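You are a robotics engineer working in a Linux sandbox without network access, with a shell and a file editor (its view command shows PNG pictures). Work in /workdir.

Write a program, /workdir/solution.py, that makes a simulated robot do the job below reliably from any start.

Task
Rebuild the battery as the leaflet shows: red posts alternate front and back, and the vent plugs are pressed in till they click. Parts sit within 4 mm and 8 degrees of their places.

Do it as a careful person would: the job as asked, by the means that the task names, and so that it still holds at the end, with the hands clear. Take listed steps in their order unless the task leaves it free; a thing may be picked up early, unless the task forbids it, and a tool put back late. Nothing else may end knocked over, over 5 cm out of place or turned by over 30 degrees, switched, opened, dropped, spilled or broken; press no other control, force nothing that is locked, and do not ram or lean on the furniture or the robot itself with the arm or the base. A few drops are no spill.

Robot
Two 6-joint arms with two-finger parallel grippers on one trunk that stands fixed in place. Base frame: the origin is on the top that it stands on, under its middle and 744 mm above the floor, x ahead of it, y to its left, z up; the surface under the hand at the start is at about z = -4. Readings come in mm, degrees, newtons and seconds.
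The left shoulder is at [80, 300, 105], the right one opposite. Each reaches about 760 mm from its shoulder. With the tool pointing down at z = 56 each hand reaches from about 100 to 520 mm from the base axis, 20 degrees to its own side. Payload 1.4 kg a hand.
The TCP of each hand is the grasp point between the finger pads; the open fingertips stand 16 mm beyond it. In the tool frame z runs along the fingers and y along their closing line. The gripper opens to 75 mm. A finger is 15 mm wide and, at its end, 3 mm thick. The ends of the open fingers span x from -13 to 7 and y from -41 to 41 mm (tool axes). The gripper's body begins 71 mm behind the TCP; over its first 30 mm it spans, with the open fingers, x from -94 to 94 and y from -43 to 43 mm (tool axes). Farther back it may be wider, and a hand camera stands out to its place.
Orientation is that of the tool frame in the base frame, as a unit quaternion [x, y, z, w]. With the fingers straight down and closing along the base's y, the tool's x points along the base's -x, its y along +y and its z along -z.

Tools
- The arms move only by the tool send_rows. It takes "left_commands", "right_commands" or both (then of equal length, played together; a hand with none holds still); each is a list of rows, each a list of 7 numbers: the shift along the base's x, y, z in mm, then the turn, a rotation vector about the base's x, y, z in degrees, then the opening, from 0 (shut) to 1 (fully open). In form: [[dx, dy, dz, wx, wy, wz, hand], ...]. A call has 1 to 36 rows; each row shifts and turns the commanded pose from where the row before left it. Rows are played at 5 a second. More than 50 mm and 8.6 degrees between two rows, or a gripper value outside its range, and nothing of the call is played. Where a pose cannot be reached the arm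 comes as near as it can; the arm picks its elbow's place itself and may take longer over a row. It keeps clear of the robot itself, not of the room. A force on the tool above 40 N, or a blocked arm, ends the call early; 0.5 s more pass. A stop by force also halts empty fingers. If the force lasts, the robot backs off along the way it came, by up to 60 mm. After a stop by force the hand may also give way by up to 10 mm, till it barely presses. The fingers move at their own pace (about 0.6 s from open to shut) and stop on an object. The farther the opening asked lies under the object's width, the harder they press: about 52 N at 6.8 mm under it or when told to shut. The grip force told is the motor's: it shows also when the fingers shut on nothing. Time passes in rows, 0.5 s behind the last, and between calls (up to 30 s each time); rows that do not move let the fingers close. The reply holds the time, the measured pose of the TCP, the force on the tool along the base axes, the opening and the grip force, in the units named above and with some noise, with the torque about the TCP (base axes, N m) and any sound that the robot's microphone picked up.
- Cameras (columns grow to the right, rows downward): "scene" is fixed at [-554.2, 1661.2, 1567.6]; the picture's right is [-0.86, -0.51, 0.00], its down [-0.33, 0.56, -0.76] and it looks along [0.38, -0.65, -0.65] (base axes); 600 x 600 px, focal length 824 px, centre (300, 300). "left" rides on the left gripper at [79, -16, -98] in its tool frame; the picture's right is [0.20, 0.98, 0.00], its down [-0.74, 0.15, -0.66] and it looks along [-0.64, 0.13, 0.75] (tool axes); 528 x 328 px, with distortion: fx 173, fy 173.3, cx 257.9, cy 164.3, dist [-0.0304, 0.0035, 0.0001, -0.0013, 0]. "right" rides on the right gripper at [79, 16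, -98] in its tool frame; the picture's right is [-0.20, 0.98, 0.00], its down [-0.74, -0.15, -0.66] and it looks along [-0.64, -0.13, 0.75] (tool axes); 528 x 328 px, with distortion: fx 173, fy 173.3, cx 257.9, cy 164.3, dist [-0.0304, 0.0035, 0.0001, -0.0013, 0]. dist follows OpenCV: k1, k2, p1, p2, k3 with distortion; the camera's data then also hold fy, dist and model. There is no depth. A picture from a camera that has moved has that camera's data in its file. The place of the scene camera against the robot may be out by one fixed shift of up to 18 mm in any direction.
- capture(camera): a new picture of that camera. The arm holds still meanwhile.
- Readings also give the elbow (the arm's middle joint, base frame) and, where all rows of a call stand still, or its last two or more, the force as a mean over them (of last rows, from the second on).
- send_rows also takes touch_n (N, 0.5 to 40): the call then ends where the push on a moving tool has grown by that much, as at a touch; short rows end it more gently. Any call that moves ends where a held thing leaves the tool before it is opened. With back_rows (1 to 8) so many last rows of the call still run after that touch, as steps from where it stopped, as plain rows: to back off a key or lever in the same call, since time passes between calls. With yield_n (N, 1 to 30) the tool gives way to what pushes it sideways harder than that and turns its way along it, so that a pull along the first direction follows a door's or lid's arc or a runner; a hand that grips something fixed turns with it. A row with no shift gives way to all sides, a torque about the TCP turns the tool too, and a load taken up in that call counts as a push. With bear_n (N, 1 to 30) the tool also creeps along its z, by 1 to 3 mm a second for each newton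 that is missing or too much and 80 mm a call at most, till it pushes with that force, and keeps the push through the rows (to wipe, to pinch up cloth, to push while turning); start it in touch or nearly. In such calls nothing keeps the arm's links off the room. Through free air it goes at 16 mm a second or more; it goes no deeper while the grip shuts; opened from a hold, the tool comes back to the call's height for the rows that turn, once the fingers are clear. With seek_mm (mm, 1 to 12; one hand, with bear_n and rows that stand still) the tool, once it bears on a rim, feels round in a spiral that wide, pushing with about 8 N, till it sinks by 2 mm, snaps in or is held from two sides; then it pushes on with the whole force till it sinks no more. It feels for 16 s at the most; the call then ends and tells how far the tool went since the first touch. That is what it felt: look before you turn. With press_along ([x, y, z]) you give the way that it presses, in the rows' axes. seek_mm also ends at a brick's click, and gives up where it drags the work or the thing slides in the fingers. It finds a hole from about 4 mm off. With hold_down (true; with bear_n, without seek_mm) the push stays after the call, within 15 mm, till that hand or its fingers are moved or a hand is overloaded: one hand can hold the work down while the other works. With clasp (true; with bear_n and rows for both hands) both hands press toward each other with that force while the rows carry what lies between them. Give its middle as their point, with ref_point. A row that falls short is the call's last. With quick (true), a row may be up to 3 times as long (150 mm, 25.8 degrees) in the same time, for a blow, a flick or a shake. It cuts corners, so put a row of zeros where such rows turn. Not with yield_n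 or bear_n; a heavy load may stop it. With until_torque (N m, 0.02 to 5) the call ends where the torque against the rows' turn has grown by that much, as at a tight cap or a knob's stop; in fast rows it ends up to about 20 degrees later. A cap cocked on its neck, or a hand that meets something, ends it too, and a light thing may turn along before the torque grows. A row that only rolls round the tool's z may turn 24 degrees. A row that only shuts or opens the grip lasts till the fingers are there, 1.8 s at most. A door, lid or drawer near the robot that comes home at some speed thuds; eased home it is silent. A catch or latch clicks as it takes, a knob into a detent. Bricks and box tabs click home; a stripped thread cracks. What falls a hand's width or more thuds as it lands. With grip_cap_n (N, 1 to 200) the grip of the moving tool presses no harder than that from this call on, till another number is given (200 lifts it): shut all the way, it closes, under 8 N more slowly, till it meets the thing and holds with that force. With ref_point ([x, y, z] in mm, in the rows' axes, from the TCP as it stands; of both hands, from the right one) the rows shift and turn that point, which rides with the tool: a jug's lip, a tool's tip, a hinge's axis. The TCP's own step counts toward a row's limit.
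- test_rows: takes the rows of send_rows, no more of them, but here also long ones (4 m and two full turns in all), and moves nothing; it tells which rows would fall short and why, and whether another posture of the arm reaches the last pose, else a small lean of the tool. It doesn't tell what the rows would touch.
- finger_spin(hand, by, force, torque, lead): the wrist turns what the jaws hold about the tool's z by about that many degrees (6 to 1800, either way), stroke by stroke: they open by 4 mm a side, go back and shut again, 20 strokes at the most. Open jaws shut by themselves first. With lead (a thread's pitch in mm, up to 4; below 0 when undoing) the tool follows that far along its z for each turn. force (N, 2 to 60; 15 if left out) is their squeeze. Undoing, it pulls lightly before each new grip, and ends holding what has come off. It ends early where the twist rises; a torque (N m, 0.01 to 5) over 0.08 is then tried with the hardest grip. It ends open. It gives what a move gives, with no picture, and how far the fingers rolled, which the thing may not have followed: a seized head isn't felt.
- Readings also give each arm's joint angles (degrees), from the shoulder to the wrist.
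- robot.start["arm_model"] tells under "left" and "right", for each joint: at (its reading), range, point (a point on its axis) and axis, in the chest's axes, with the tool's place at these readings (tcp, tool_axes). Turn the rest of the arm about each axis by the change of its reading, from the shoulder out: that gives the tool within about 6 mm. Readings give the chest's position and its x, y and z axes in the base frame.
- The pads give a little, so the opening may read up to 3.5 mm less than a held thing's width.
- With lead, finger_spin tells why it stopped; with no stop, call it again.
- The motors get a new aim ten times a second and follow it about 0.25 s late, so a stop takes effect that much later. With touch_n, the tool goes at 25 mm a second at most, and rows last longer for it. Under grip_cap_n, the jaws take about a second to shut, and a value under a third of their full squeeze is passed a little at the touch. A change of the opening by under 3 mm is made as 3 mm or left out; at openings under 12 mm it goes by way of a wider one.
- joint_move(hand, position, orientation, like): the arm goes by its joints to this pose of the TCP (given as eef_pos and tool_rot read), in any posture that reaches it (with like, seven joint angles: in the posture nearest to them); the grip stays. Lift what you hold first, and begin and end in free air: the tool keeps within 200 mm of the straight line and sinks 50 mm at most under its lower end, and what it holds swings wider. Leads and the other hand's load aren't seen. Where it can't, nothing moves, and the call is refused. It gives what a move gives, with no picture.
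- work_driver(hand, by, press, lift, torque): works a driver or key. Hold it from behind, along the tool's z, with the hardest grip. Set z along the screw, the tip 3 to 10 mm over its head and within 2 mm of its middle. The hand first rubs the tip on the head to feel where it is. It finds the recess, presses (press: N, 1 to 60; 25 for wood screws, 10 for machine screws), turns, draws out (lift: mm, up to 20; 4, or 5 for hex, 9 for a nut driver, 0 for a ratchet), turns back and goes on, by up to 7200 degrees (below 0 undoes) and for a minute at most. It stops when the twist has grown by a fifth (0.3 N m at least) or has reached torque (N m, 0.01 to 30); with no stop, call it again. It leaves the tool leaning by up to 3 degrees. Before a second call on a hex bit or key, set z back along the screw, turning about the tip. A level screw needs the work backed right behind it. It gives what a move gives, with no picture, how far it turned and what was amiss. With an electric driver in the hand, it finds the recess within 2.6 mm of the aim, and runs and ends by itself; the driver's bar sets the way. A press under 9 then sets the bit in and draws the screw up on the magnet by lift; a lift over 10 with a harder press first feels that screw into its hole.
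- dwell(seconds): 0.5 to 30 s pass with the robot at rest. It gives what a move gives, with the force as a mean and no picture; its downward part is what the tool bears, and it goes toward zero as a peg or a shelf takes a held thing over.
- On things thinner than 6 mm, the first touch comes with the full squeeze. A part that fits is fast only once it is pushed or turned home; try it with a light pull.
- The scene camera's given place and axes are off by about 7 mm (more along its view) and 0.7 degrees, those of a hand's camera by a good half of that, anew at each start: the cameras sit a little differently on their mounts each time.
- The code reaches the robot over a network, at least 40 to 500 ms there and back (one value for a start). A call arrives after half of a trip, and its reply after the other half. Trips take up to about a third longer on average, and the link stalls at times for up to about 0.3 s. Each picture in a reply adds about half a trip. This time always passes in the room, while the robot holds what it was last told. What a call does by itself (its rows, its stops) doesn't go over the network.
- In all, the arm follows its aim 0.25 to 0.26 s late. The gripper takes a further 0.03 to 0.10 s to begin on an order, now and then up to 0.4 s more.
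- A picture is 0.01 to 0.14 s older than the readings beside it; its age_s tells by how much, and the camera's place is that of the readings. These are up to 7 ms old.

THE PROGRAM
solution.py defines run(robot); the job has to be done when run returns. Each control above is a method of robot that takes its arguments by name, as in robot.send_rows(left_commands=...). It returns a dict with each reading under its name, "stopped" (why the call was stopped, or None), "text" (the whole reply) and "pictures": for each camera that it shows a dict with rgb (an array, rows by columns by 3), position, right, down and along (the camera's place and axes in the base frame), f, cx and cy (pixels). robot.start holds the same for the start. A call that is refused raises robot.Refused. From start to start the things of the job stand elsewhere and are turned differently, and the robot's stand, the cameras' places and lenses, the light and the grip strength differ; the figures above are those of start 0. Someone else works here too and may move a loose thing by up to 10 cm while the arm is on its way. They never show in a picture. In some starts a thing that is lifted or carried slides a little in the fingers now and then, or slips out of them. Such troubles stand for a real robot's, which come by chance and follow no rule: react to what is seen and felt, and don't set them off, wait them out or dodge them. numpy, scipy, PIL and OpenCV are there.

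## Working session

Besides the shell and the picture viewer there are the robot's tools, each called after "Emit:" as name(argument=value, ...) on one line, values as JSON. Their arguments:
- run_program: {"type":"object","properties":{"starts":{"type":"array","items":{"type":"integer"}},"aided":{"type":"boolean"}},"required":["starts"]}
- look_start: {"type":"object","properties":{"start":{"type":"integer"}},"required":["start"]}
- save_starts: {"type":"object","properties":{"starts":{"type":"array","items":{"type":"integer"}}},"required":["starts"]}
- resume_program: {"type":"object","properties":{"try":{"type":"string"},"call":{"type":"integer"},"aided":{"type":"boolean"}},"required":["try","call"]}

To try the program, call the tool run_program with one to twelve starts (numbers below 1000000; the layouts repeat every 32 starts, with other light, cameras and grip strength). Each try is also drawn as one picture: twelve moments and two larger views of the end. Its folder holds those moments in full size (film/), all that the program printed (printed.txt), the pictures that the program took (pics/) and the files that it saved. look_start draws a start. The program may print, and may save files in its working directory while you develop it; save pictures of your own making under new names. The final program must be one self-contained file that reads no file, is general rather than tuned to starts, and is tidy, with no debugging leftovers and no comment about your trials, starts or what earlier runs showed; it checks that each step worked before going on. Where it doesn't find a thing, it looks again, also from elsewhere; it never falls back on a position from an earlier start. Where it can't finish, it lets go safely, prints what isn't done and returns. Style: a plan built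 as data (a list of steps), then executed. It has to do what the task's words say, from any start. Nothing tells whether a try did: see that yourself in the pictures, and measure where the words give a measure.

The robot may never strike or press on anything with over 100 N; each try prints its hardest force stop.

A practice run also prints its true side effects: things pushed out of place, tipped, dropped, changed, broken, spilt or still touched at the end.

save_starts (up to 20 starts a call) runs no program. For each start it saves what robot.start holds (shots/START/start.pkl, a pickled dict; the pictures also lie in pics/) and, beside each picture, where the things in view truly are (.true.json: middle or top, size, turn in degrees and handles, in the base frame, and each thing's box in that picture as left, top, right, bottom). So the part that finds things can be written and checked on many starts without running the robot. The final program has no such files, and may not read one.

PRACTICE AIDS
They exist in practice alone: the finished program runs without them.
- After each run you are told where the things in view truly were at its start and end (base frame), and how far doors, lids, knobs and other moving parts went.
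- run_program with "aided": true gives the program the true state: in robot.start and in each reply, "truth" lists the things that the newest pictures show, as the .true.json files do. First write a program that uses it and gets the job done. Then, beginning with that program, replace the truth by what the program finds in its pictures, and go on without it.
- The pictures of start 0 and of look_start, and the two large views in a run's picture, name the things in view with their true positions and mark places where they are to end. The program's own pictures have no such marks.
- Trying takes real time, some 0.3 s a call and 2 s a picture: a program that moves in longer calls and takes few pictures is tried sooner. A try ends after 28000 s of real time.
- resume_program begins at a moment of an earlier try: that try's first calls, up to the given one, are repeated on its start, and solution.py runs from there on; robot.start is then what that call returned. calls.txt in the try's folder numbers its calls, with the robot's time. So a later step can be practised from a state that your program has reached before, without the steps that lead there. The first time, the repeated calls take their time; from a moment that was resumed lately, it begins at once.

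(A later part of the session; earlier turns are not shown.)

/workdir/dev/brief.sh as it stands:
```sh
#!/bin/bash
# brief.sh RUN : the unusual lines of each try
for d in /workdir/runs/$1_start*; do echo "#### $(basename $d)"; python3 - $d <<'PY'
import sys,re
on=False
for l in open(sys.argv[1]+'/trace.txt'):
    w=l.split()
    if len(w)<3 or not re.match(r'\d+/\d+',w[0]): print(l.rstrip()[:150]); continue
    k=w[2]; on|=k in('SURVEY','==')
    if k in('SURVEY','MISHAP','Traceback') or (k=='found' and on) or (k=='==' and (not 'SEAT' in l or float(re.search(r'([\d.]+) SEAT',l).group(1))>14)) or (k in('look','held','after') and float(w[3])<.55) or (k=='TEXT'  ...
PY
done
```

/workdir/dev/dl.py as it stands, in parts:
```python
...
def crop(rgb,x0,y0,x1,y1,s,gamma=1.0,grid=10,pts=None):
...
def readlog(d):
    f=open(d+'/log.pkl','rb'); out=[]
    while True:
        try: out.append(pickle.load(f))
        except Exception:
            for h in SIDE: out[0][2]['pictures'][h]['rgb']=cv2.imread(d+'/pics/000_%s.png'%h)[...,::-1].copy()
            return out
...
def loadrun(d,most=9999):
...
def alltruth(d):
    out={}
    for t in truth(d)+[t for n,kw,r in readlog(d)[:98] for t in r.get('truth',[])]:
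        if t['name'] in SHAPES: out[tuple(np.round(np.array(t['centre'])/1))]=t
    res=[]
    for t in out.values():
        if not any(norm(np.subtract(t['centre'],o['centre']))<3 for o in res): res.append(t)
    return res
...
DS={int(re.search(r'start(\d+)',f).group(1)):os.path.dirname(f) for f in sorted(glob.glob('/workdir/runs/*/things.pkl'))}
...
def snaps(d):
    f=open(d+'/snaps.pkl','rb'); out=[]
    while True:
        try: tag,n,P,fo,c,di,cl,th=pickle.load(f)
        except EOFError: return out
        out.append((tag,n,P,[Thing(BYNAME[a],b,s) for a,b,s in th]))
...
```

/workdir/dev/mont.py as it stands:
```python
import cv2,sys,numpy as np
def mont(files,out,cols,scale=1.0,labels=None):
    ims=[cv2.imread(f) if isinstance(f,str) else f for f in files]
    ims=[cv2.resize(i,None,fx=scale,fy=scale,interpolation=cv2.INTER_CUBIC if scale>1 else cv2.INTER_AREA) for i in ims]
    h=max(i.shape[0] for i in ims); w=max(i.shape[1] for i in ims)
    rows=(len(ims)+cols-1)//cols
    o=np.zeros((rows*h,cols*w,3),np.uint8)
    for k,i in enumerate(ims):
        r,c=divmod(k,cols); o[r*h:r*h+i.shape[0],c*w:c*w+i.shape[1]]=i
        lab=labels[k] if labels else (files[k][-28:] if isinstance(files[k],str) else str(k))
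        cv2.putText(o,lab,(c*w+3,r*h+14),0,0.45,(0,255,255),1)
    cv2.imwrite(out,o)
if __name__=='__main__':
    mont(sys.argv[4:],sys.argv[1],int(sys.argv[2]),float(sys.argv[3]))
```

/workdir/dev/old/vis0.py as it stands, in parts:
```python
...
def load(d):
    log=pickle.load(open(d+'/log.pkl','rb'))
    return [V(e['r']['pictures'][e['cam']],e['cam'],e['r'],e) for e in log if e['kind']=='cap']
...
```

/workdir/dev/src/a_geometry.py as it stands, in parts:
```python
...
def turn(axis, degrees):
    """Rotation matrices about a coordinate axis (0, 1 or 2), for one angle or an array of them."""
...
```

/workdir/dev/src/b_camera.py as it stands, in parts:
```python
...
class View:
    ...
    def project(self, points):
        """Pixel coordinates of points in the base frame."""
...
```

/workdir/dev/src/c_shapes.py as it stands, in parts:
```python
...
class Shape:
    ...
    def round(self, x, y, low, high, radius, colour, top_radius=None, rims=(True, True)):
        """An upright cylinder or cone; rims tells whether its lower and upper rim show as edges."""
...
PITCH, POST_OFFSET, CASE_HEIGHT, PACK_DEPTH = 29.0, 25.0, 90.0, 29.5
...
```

```bash
cd /workdir/dev; ./brief.sh 037 | grep -v "Keyboard\|^ \|^$" | cut -c1-160; tail -22 ../runs/037_start71/trace.txt | cut -c1-150
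```

```text
#### 037_start103
97/64 t68 SURVEY 20 matched 17 rms [0.7 0.6 0.9] cpu 106 low [('case', np.float64(0.56))] 
115/68 t136 == link of cells 5 and 6 left [ 123.8 -249.1 4.8] w16 tilt 19>10 41.44 relay part 0>0 
117/68 t147 TEXT left hand out of reach, approached as far as the arm can: row 29 (row 29: the arm would meet the robot's body; short by 6.0 mm and 0.0 degrees)
117/68 t147 MISHAP the arm fell short 
149/82 t193 found link [ 124.2 -248.9 5.0] 2.04 0.64 T[ 0.1 0.6 -0.5] t0/2 
149/82 t193 == link of cells 5 and 6 left [ 124.2 -248.9 5.0] w16 tilt 26>19 45.56 relay part 0>0 
169/85 t238 MISHAP FREE 3.38 [ 130.0 -120.0 5.5] right 
#### 037_start135
97/64 t82 SURVEY 20 matched 17 rms [0.6 0.6 0.6] cpu 103 low [] 
116/68 t154 == link of cells 5 and 6 left [ 125.1 -249.1 5.7] w16 tilt 19>10 38.68 relay part 0>0 
132/70 t192 MISHAP FREE 2.59 [ 150.0 -140.0 5.5] right 
#### 037_start167
97/64 t112 SURVEY 20 matched 17 rms [0.7 0.6 0.8] cpu 99 low [] 
117/68 t192 == link of cells 5 and 6 left [ 127.2 -249.8 5.2] w16 tilt 21>14 43.22 relay part 0>0 
119/68 t204 TEXT left hand out of reach, approached as far as the arm can: row 28 (row 28: the arm would meet the robot's body; short by 8.0 mm and 0.0 degrees)
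119/68 t204 MISHAP the arm fell short 
150/81 t263 found link [ 127.2 -250.1 5.3] 3.06 0.70 T[ 0.1 0.7 -0.7] t0/3 
150/81 t263 == link of cells 5 and 6 left [ 127.2 -250.1 5.3] w16 tilt 26>19 44.73 relay part 0>0 
167/83 t312 MISHAP FREE 3.69 [ 150.0 -140.0 5.5] right 
#### 037_start39
97/64 t71 SURVEY 20 matched 17 rms [0.7 0.6 0.7] cpu 100 low [] 
116/68 t142 == link of cells 5 and 6 left [ 124.5 -249.9 5.1] w16 tilt 21>14 44.17 relay part 0>0 
118/68 t153 TEXT left hand out of reach, approached as far as the arm can: row 28 (row 28: the arm would meet the robot's body; short by 13.0 mm and 0.0 degrees
118/68 t153 MISHAP the arm fell short 
151/82 t201 found link [ 124.4 -249.3 5.4] 1.60 0.67 T[ 0.4 0.0 -0.3] t0/1 
151/82 t201 == link of cells 5 and 6 left [ 124.4 -249.3 5.4] w16 tilt 26>19 45.19 relay part 0>0 
167/84 t240 MISHAP FREE 3.61 [ 150.0 -140.0 5.5] right 
#### 037_start7
97/64 t103 SURVEY 20 matched 17 rms [0.7 0.5 0.6] cpu 96 low [] 
116/68 t179 == link of cells 5 and 6 left [ 125.2 -249.9 5.2] w16 tilt 21>14 43.14 relay part 0>0 
118/68 t191 TEXT left hand out of reach, approached as far as the arm can: row 29 (row 29: the arm would meet the robot's body; short by 7.0 mm and 0.0 degrees)
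118/68 t191 MISHAP the arm fell short 
150/82 t248 found link [ 125.2 -250.2 5.5] 3.60 0.68 T[0.4 0.9 0.1] t0/3 
150/82 t248 == link of cells 5 and 6 left [ 125.2 -250.2 5.5] w16 tilt 26>19 44.87 relay part 0>0 
166/84 t292 MISHAP FREE 3.61 [ 150.0 -140.0 5.5] right 
#### 037_start71
97/64 t74 SURVEY 20 matched 17 rms [0.7 0.6 0.7] cpu 102 low [] 
116/68 t144 == link of cells 5 and 6 left [ 125.7 -250.8 5.4] w16 tilt 21>14 43.45 relay part 0>0 
118/68 t155 TEXT left hand out of reach, approached as far as the arm can: row 28 (row 28: the arm would meet the robot's body; short by 9.0 mm and 0.0 degrees)
118/68 t155 MISHAP the arm fell short 
149/81 t203 found link [ 125.8 -250.7 5.5] 1.44 0.74 T[ 0.0 0.6 -0.3] t0/1 
149/81 t203 == link of cells 5 and 6 left [ 125.8 -250.7 5.5] w16 tilt 26>19 44.92 relay part 0>0 
169/84 t250 MISHAP FREE 3.58 [ 150.0 -140.0 5.5] right 
116/68 t144 == link of cells 5 and 6 left [ 125.7 -250.8    5.4] w16 tilt 21>14 43.45 relay part 0>0
118/68 t155 TEXT left hand out of reach, approached as far as the arm can: row 28 (row 28: the arm would meet the robot's body; short by 9.0 mm and 0.
118/68 t155 MISHAP the arm fell short
149/81 t203   recheck link [ 125.7 -250.8    5.4] 0.74
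149/81 t203   found link [ 125.8 -250.7    5.5] 1.44 0.74 T[ 0.0  0.6 -0.3] t0/1
149/81 t203 == link of cells 5 and 6 left [ 125.8 -250.7    5.5] w16 tilt 26>19 44.92 relay part 0>0
152/82 t218  look 0.81 [-1.3 -1.2  0.5 -0.5 -0.2  0.1] T[ 1.3  1.8 -0.8] t0/0
153/82 t221    settle [-0.7 -2.1  5.0 -0.7 -0.3 -0.1] [-0.2 -0.3 -0.4 -0.0  0.2  0.0]
154/82 t223    settle [ 0.2 -1.3  3.4 -0.3  0.1 -0.0] [ 0.0  0.0 -0.7  0.4 -0.2  0.0]
155/82 t225    settle [ 0.2  1.3 -1.9  0.2  0.2  0.0] [ 0.1 -0.1  0.7 -0.3 -0.2 -0.0]
156/82 t228  at grasp [ 1.9 -2.2  5.5 -0.7 -0.2 -0.0]
157/82 t230  at grasp [-0.6  1.1  2.2 -0.3  0.1 -0.1]
158/82 t231  width 14.70 [-0.3 -0.6  2.5 -0.8  0.1 -0.0] 51.20
161/82 t240    settle [ 2.1 -1.1  1.9 -0.6 -0.0  0.1] [ 0.3 -0.3  0.0 -0.3 -0.1 -0.2]
162/83 t240  held 0.80 [ -2.5  -3.7  -2.5  -1.5   1.8 -12.0] T[-1.2  3.2 -0.9] t5/3 14.70
164/83 t245    settle [ 1.5 -0.9  1.8 -0.4 -0.2  0.0] [ 0.1 -0.2 -0.1 -0.1  0.1 -0.1]
165/84 t245  held 0.76 [ 0.1  0.0 -0.2 -0.0  0.0 -0.0] T[ 0.1  2.8 -0.4] t1/0 14.70
167/84 t248  put down [-0.8  1.7  1.7  0.0 -0.0  0.1] T[-2.1  4.9 -0.4] t0/0
169/84 t250 MISHAP FREE 3.58 [ 150.0 -140.0    5.5] right
169/84 t250                                                                                                             ^^^^^^^^^^^^^^^^^^^^^^^
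KeyboardInterrupt
```

```bash
cd /workdir/dev; ls ../runs/030_start37; cat src/i_steps.py; sed -n '/^def case_shape/,/^def link_shape/p' src/c_shapes.py; python3 - <<'E'
from dl import *
L=readlog('/workdir/runs/030_start37')
tr=[r['truth'] for n,k,r in L if r.get('truth')][-1]
for t in tr[:3]: print(t)
print([t['name'] for t in tr])
E
```

```text
H.npy
H1.npy
cal.pkl
calls.txt
film
film.png
log.pkl
pics
printed.txt
snaps.pkl
solution.py
state.pkl
things.pkl
trace.txt


# --------------------------------------------------------------------------------------------------
# The plan
# --------------------------------------------------------------------------------------------------


@dataclass(eq=False)
class Step:
    """One part to fit: its seat in the case's axes, how deep it enters there, and whether it must click."""
    name: str
    shape: Shape
    seat: np.ndarray
    entry: float
    clicks: bool = False


def build_plan():
    """The leaflet's steps. Cell 1 is at the plus end and has its red post in front."""
    plan = [Step(f"plate pack of cell {k + 1}", PACK, pose(turn(2, 180.0 * (k + 1)), (x, 0.0, -PACK_DEPTH)), 85.0)
            for k, x in enumerate(CELLS)]
    plan.append(Step("lid", LID, shift(z=8.0), 26.0))
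    plan += [Step(f"link of cells {k + 1} and {k + 2}", LINK, shift(x + PITCH / 2, POST_OFFSET * (-1) ** k, 15.5), 15.5)
             for k, x in enumerate(CELLS[:-1])]
    plan += [Step(f"vent plug of cell {k + 1}", PLUG, shift(x, 0.0, 22.0), 9.2, True) for k, x in enumerate(CELLS)]
    plan.append(Step("plus terminal cover", COVER, shift(CELLS[0], -POST_OFFSET, 20.5), 15.5))
    return plan
def case_shape():
    """The case, with its origin in the middle of its rim, cell 1 toward -x and the label toward -y."""
    shape = Shape(8.0)
    shape.box((-89.0, -43.0, -CASE_HEIGHT), (89.0, 43.0, 0.0), BLACK)
    for side in (-1.0, 1.0):
        for x in CELLS:
            shape.line((x + 13.0 * side, -39.0, 0.0), (x + 13.0 * side, 39.0, 0.0), UP, (-side, 0, 0), ANY, 1)
            shape.line((x - 13.0, 39.2 * side, 0.0), (x + 13.0, 39.2 * side, 0.0), UP, (0, -side, 0), ANY, 1)
        shape.line((52.0 * side, -43.0, -62.0), (52.0 * side, -43.0, -23.3), (0, -1, 0), (side, 0, 0), YELLOW, 1)
        height = -42.7 + 19.4 * side
        shape.line((-52.0, -43.0, height), (52.0, -43.0, height), (0, -1, 0), side * UP, YELLOW, 1)
    x, y, z = shape.skin[:, :3].T
    shape.skin[(np.abs(x) < 52.0) & (y < -42.0) & (np.abs(z + 42.7) < 19.4), 6] = YELLOW
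    return shape.finish()


PACK, LID, LINK, PLUG, COVER, CASE = pack_shape(), lid_shape(), link_shape(), plug_shape(), cover_shape(), case_shape()
{'name': 'lead plate pack', 'centre': [277.0, 93.0, 51.0], 'size': [24.0, 76.0, 110.0], 'yaw': -79.0, 'tilt': 0, 'foot_top_z': [-4.0, 107.0]}
{'name': 'lead plate pack', 'centre': [270.0, 122.0, 51.0], 'size': [24.0, 76.0, 110.0], 'yaw': 102.0, 'tilt': 0, 'foot_top_z': [-4.0, 106.0]}
{'name': 'lead plate pack', 'centre': [283.0, 65.0, 51.0], 'size': [24.0, 76.0, 110.0], 'yaw': 101.0, 'tilt': 0, 'foot_top_z': [-4.0, 106.0]}
['lead plate pack', 'lead plate pack', 'lead plate pack', 'lead plate pack', 'lead plate pack', 'lead plate pack', 'battery lid', 'lead link', 'lead link', 'lead link', 'lead link', 'lead link', 'plus terminal cover', 'vent plug', 'vent plug', 'vent plug']
```

```bash
cd /workdir/dev; cat > fin.py <<'E'
from dl import *
# final deviations from last truth: packs define the case frame
for d in sorted(sum([glob.glob('/workdir/runs/%s*'%a) for a in sys.argv[1:]],[])):
    if 'left 0' not in open(d+'/printed.txt').read(): continue
    L=readlog(d); tr=[r['truth'] for n,k,r in L if r.get('truth') and sum('pack' in t['name'] for t in r['truth'])==6][-1]
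    g=lambda n:[t for t in tr if n in t['name'] and 'blue' not in t['name']]
    P=np.array([t['centre'] for t in g('pack')]); c=P.mean(0); u=np.linalg.svd(P[:,:2]-c[:2])[2][0]; a=np.degrees(np.arctan2(u[1],u[0])); w=lambda y:(y-a+90)%180-90
    loc=lambda t:(turn(2,-a)@(np.array(t['centre'])-c))
    print(d[-11:],'pack',[int(round(w(t['yaw']))) for t in g('pack')],'lid',[round(w(t['yaw'])) for t in g('lid')],'link',[int(round(w(t['yaw']))) for t in g('link')],'tilt',max(t['tilt'] for t in g('link')),'dy',max(round(abs(abs(loc(t)[1])-POST_OFFSET),1) for t in g('link')),'dz',[round(loc(t)[2]) for t in g('link')])
E
python3 fin.py 026 027 028 029 030
```

```text
026_start12 pack [0, 1, 0, 0, 0, 0] lid [0] link [1, 0, -1, 1, 0] tilt 0 dy 0.7 dz [45, 45, 45, 45, 45]
026_start17 pack [1, 1, 1, 1, 1, 1] lid [1] link [2, 1, 1, 1, 1] tilt 0 dy 0.6 dz [44, 44, 44, 44, 44]
026_start19 pack [1, 1, 1, 1, 1, 1] lid [1] link [0, 1, 1, 0, 0] tilt 0 dy 0.9 dz [45, 45, 45, 45, 45]
026_start20 pack [0, -1, -1, 0, -1, -2] lid [-1] link [0, -1, -1, 0, 1] tilt 180 dy 0.6 dz [45, 45, 45, 45, 45]
/026_start5 pack [0, 0, 0, 0, 0, 0] lid [0] link [0, 1, -1, 2, 1] tilt 0 dy 0.6 dz [45, 45, 45, 45, 45]
/027_start1 pack [0, 0, -1, 0, 0, 0] lid [0] link [1, -2, 0, -1, 0] tilt 0 dy 1.3 dz [45, 45, 45, 45, 45]
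027_start11 pack [0, 0, 1, 0, 0, 0] lid [0] link [0, 0, 0, 0, 0] tilt 0 dy 0.1 dz [45, 45, 45, 45, 45]
027_start16 pack [0, 0, -1, 0, 0, 0] lid [0] link [0, 1, 0, 1, 0] tilt 0 dy 0.5 dz [45, 45, 45, 45, 45]
027_start22 pack [0, 0, 0, 0, 1, 0] lid [0] link [1, 0, 0, 1, 1] tilt 0 dy 0.7 dz [45, 45, 45, 45, 45]
/027_start3 pack [1, 1, 1, 1, 0, 1] lid [0] link [-1, 1, 0, 1, -1] tilt 0 dy 0.7 dz [45, 45, 45, 45, 45]
/027_start7 pack [-1, -1, -1, -1, -1, -1] lid [-1] link [-4, -1, 0, -1, -2] tilt 0 dy 0.6 dz [45, 45, 45, 45, 45]
028_start21 pack [0, 0, 0, -1, 0, 0] lid [0] link [0, 0, 0, -2, -1] tilt 0 dy 1.0 dz [45, 45, 45, 45, 45]
028_start23 pack [-1, -1, -1, -1, 0, -1] lid [-1] link [0, 0, -1, -1, 0] tilt 0 dy 1.2 dz [44, 44, 44, 44, 44]
028_start24 pack [0, 0, -1, 0, 0, 0] lid [0] link [0, 0, 0, 1, 1] tilt 0 dy 0.8 dz [45, 45, 45, 45, 45]
028_start26 pack [1, 1, 0, 1, 0, 1] lid [1] link [1, 1, 0, 1, 1] tilt 0 dy 1.1 dz [45, 45, 45, 45, 45]
028_start27 pack [1, 1, 1, 1, 0, 1] lid [1] link [0, 2, 1, 3, 0] tilt 0 dy 0.7 dz [45, 45, 45, 45, 45]
029_start25 pack [0, 0, 0, -1, 0, 0] lid [0] link [-1, 2, 0, 1, 0] tilt 0 dy 1.0 dz [44, 44, 44, 44, 44]
029_start28 pack [0, 0, 0, 0, 0, 0] lid [0] link [-1, 0, -1, 0, 1] tilt 0 dy 0.9 dz [44, 44, 44, 44, 44]
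029_start30 pack [0, 0, 0, 0, 0, -1] lid [0] link [1, 0, -1, 0, -1] tilt 0 dy 1.3 dz [45, 45, 45, 45, 45]
029_start31 pack [-1, -1, -1, -1, -1, -1] lid [-1] link [0, 0, -2, 0, -1] tilt 0 dy 1.2 dz [45, 45, 45, 45, 45]
/029_start4 pack [0, 0, 0, 1, 0, 0] lid [0] link [0, 2, -1, 0, -1] tilt 0 dy 1.0 dz [45, 45, 45, 45, 45]
030_start32 pack [0, 0, 0, 0, 0, 0] lid [0] link [0, 1, 0, -1, -1] tilt 0 dy 0.9 dz [45, 45, 45, 45, 45]
030_start37 pack [-1, 0, -1, -1, -1, -2] lid [-1] link [4, -4, -3, -1, 1] tilt 0 dy 2.0 dz [45, 45, 45, 45, 45]
030_start49 pack [0, 1, 0, 0, 0, 0] lid [0] link [1, -5, 0, 2, 0] tilt 0 dy 0.8 dz [45, 45, 45, 45, 45]
030_start51 pack [0, 0, 0, -1, 0, 0] lid [0] link [0, 0, 0, -1, -1] tilt 0 dy 1.7 dz [44, 44, 44, 44, 44]
030_start55 pack [0, 0, 0, 0, -1, -1] lid [0] link [1, 0, -1, 1, 0] tilt 0 dy 1.8 dz [44, 44, 44, 44, 44]
030_start61 pack [0, 0, 1, 1, 0, 0] lid [0] link [1, 0, -1, 0, 0] tilt 0 dy 1.1 dz [45, 45, 45, 45, 45]
```

```bash
cd /workdir/dev; python3 - <<'E'
from dl import *
for s in range(32):
    if s not in DS: continue
    tr=alltruth(DS[s]); o=[(t['centre'],t['tilt']) for t in tr if t['name']=='lead link' and t['tilt']>3]
    if o: print(s,o)
L=readlog('/workdir/runs/026_start20'); seen=set()
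for i,(n,k,r) in enumerate(L):
    for t in r.get('truth') or []:
        if t['name']=='lead link' and t['tilt']>90 and tuple(np.round(np.array(t['centre'])/5)) not in seen: seen.add(tuple(np.round(np.array(t['centre'])/5))); print(i,t)
E
grep -n "link" ../runs/026_start20/trace.txt | grep -v recheck | cut -c1-140
```

```text
1 [([390.0, -173.0, 6.0], 14)]
5 [([354.0, -332.0, 2.0], 11)]
8 [([500.0, -382.0, 8.0], 12)]
10 [([411.0, 119.0, 2.0], 9)]
13 [([316.0, 146.0, 8.0], 13), ([233.0, 28.0, 7.0], 14)]
14 [([268.0, -264.0, 3.0], 12)]
15 [([528.0, -417.0, 4.0], 10), ([259.0, -526.0, 3.0], 12)]
17 [([420.0, 298.0, 6.0], 5)]
20 [([298.0, -173.0, -1.0], 90)]
21 [([250.0, -117.0, 6.0], 10)]
23 [([465.0, 163.0, 5.0], 18)]
25 [([413.0, -307.0, 0.0], 26)]
27 [([524.0, -343.0, 4.0], 12)]
28 [([412.0, 105.0, 5.0], 31), ([214.0, 0.0, 4.0], 13)]
30 [([439.0, -112.0, 10.0], 16)]
329 {'name': 'lead link', 'centre': [295.0, -169.0, 20.0], 'size': [45.0, 16.0, 11.0], 'yaw': -15.0, 'tilt': 91, 'foot_top_z': [11.0, 28.0]}
330 {'name': 'lead link', 'centre': [170.0, 160.0, 26.0], 'size': [45.0, 16.0, 11.0], 'yaw': -30.0, 'tilt': 154, 'foot_top_z': [18.0, 35.0]}
333 {'name': 'lead link', 'centre': [170.0, 158.0, 17.0], 'size': [45.0, 16.0, 11.0], 'yaw': -30.0, 'tilt': 154, 'foot_top_z': [8.0, 26.0]}
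334 {'name': 'lead link', 'centre': [169.0, 161.0, 0.0], 'size': [45.0, 16.0, 11.0], 'yaw': -31.0, 'tilt': 154, 'foot_top_z': [-9.0, 8.0]}
335 {'name': 'lead link', 'centre': [168.0, 160.0, -3.0], 'size': [45.0, 16.0, 11.0], 'yaw': -31.0, 'tilt': 180, 'foot_top_z': [-9.0, 2.0]}
346 {'name': 'lead link', 'centre': [169.0, 160.0, 28.0], 'size': [45.0, 16.0, 11.0], 'yaw': -31.0, 'tilt': 180, 'foot_top_z': [22.0, 33.0]}
347 {'name': 'lead link', 'centre': [307.0, 226.0, 135.0], 'size': [45.0, 16.0, 11.0], 'yaw': 80.0, 'tilt': 180, 'foot_top_z': [130.0, 141.0]}
348 {'name': 'lead link', 'centre': [308.0, 226.0, 122.0], 'size': [45.0, 16.0, 11.0], 'yaw': 81.0, 'tilt': 180, 'foot_top_z': [116.0, 127.0]}
353 {'name': 'lead link', 'centre': [309.0, 226.0, 99.0], 'size': [45.0, 16.0, 11.0], 'yaw': 80.0, 'tilt': 179, 'foot_top_z': [93.0, 105.0]}
354 {'name': 'lead link', 'centre': [309.0, 226.0, 97.0], 'size': [45.0, 16.0, 11.0], 'yaw': 80.0, 'tilt': 180, 'foot_top_z': [91.0, 102.0]}
16:97/64 t70   found link [197.9 238.2   5.3] 1.80 0.70 T[ 0.1 -1.2 -8.3] t0/1
17:97/64 t70   found link [144.0 261.4   5.6] 11.72 0.67 T[ 1.0 -0.4 -8.6] t0/11
18:97/64 t70   found link [158.3 137.9   5.0] 2.10 0.66 T[-2.3 -0.9 -8.0] t0/2
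19:97/64 t70   found link [ 76.0 100.8   4.9] 3.31 0.65 T[-3.0  0.2 -7.9] t0/3
20:97/64 t70   found link [ 306.6 -169.0    8.6] 92.04 0.61 T[-8.6 -4.0 -9.6] t90/92
170:267/98 t434 == link of cells 1 and 2 left [197.9 238.2   5.3] w45 tilt 0>0 5.91 SEAT part 0>0
186:285/101 t469 DONE link of cells 1 and 2
187:285/101 t469 == link of cells 2 and 3 left [158.3 137.9   5.0] w45 tilt 0>0 2.82 SEAT part 0>0
203:303/104 t504 DONE link of cells 2 and 3
204:303/104 t504 == link of cells 3 and 4 left [ 76.0 100.8   4.9] w16 tilt 0>0 6.35 SEAT part 0>0
220:321/107 t539 DONE link of cells 3 and 4
221:321/107 t539 == link of cells 4 and 5 left [ 306.6 -169.0    8.6] w45 tilt 30>35 6.05 relay part 90>25
232:337/110 t571 == link of cells 4 and 5 left [169.3 158.4   7.7] w45 tilt 18>0 3.55 SEAT part 18>0
234:339/111 t574 == link of cells 4 and 5 left [172.4 162.3   5.9] w45 tilt 14>0 3.82 SEAT part 14>0
249:356/114 t607 DONE link of cells 4 and 5
250:356/114 t607 == link of cells 5 and 6 right [144.0 261.4   5.6] w16 tilt 39>40 23.55 SEAT part 11>0
258:395/129 t675   found link [146.0 262.3   6.3] 6.99 0.72 T[-1.8 -0.6 -0.6] t0/6
259:395/129 t675 == link of cells 5 and 6 left [146.0 262.3   6.3] w16 tilt 14>0 18.85 SEAT part 0>0
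272:413/132 t725 DONE link of cells 5 and 6
```

```bash
cd /workdir/dev; cat > q71.py <<'E'
from dl import *
d='/workdir/runs/026_start20'; vs,cal=loadrun(d,135); Ps,err,G=pickle.load(open(d+'/cal.pkl','rb')); ims=[];lab=[]
for tag,n,P,th in snaps(d):
    if n in (99,100,102,103,105,106,108,109,110,112,113,114,130,131,132):
        v=vs[n-1]; v.pose=P; c=v.project(th[0].place).astype(int); r=42; x0,y0=np.clip(c-r,0,[528-2*r,328-2*r]); ims.append(crop(v.rgb,x0,y0,x0+2*r,y0+2*r,3.7,.8,0)); lab.append('%s %d'%(tag,n))
mont(ims,'/workdir/view/a.png',5,1,lab)
E
python3 q71.py
```

```text
(no output)
```

View /workdir/view/a.png

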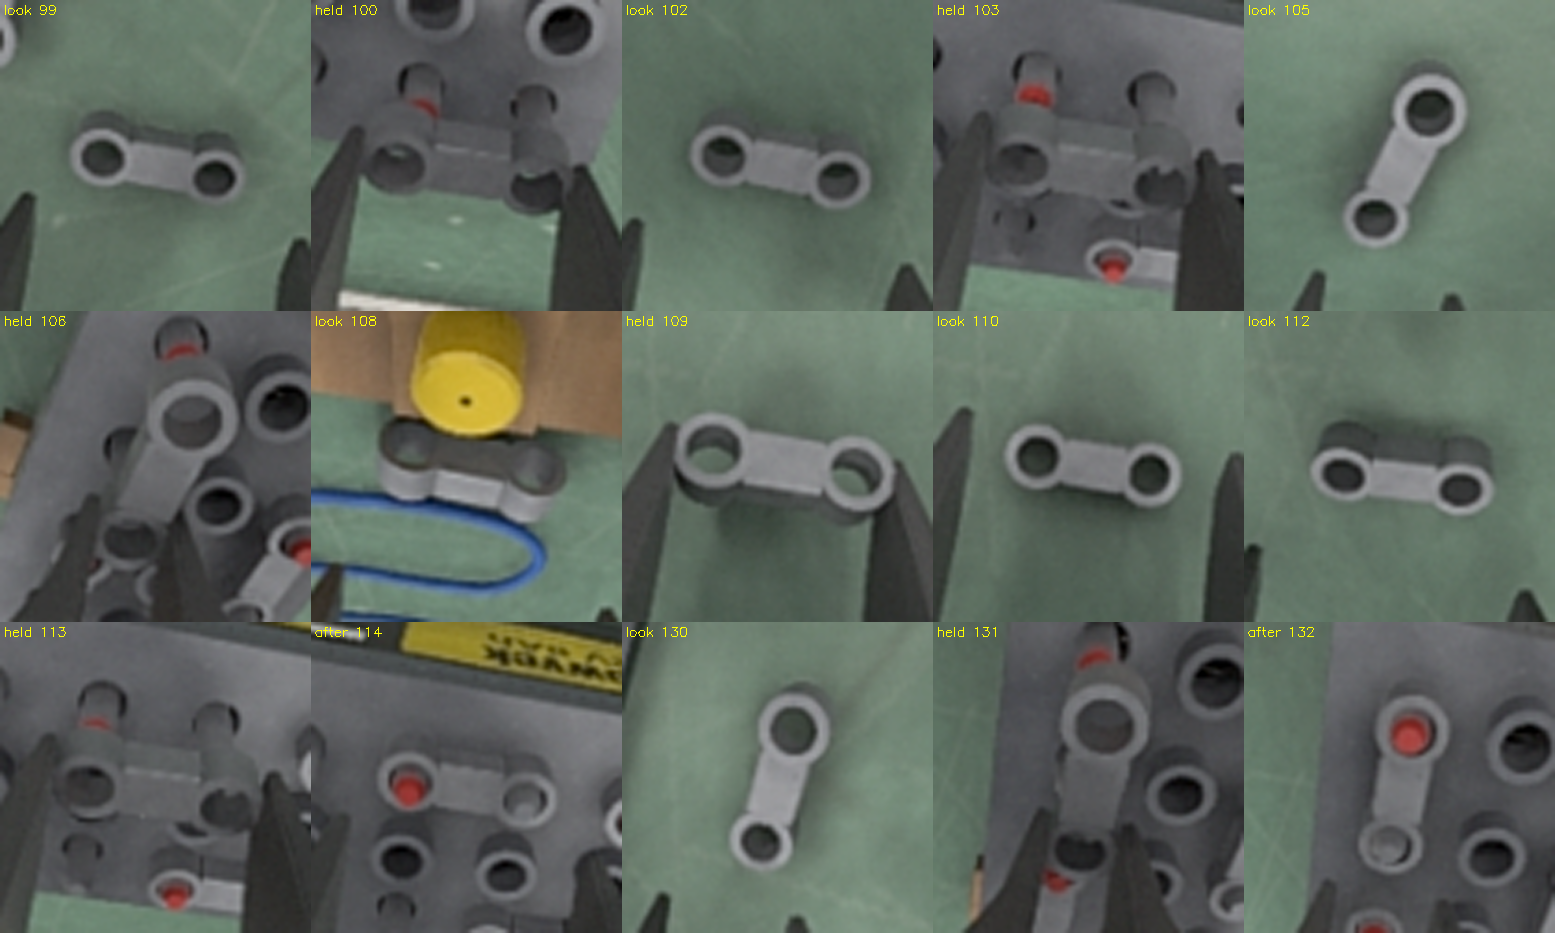

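```bash
cd /workdir/dev; cat src/*.py harness.py x6.py > ../solution.py; df -h /workdir | tail -1; du -sh ../runs
```

```text
/dev/vda        252G  6.9G   75G   9% /
5.1G	../runs
```

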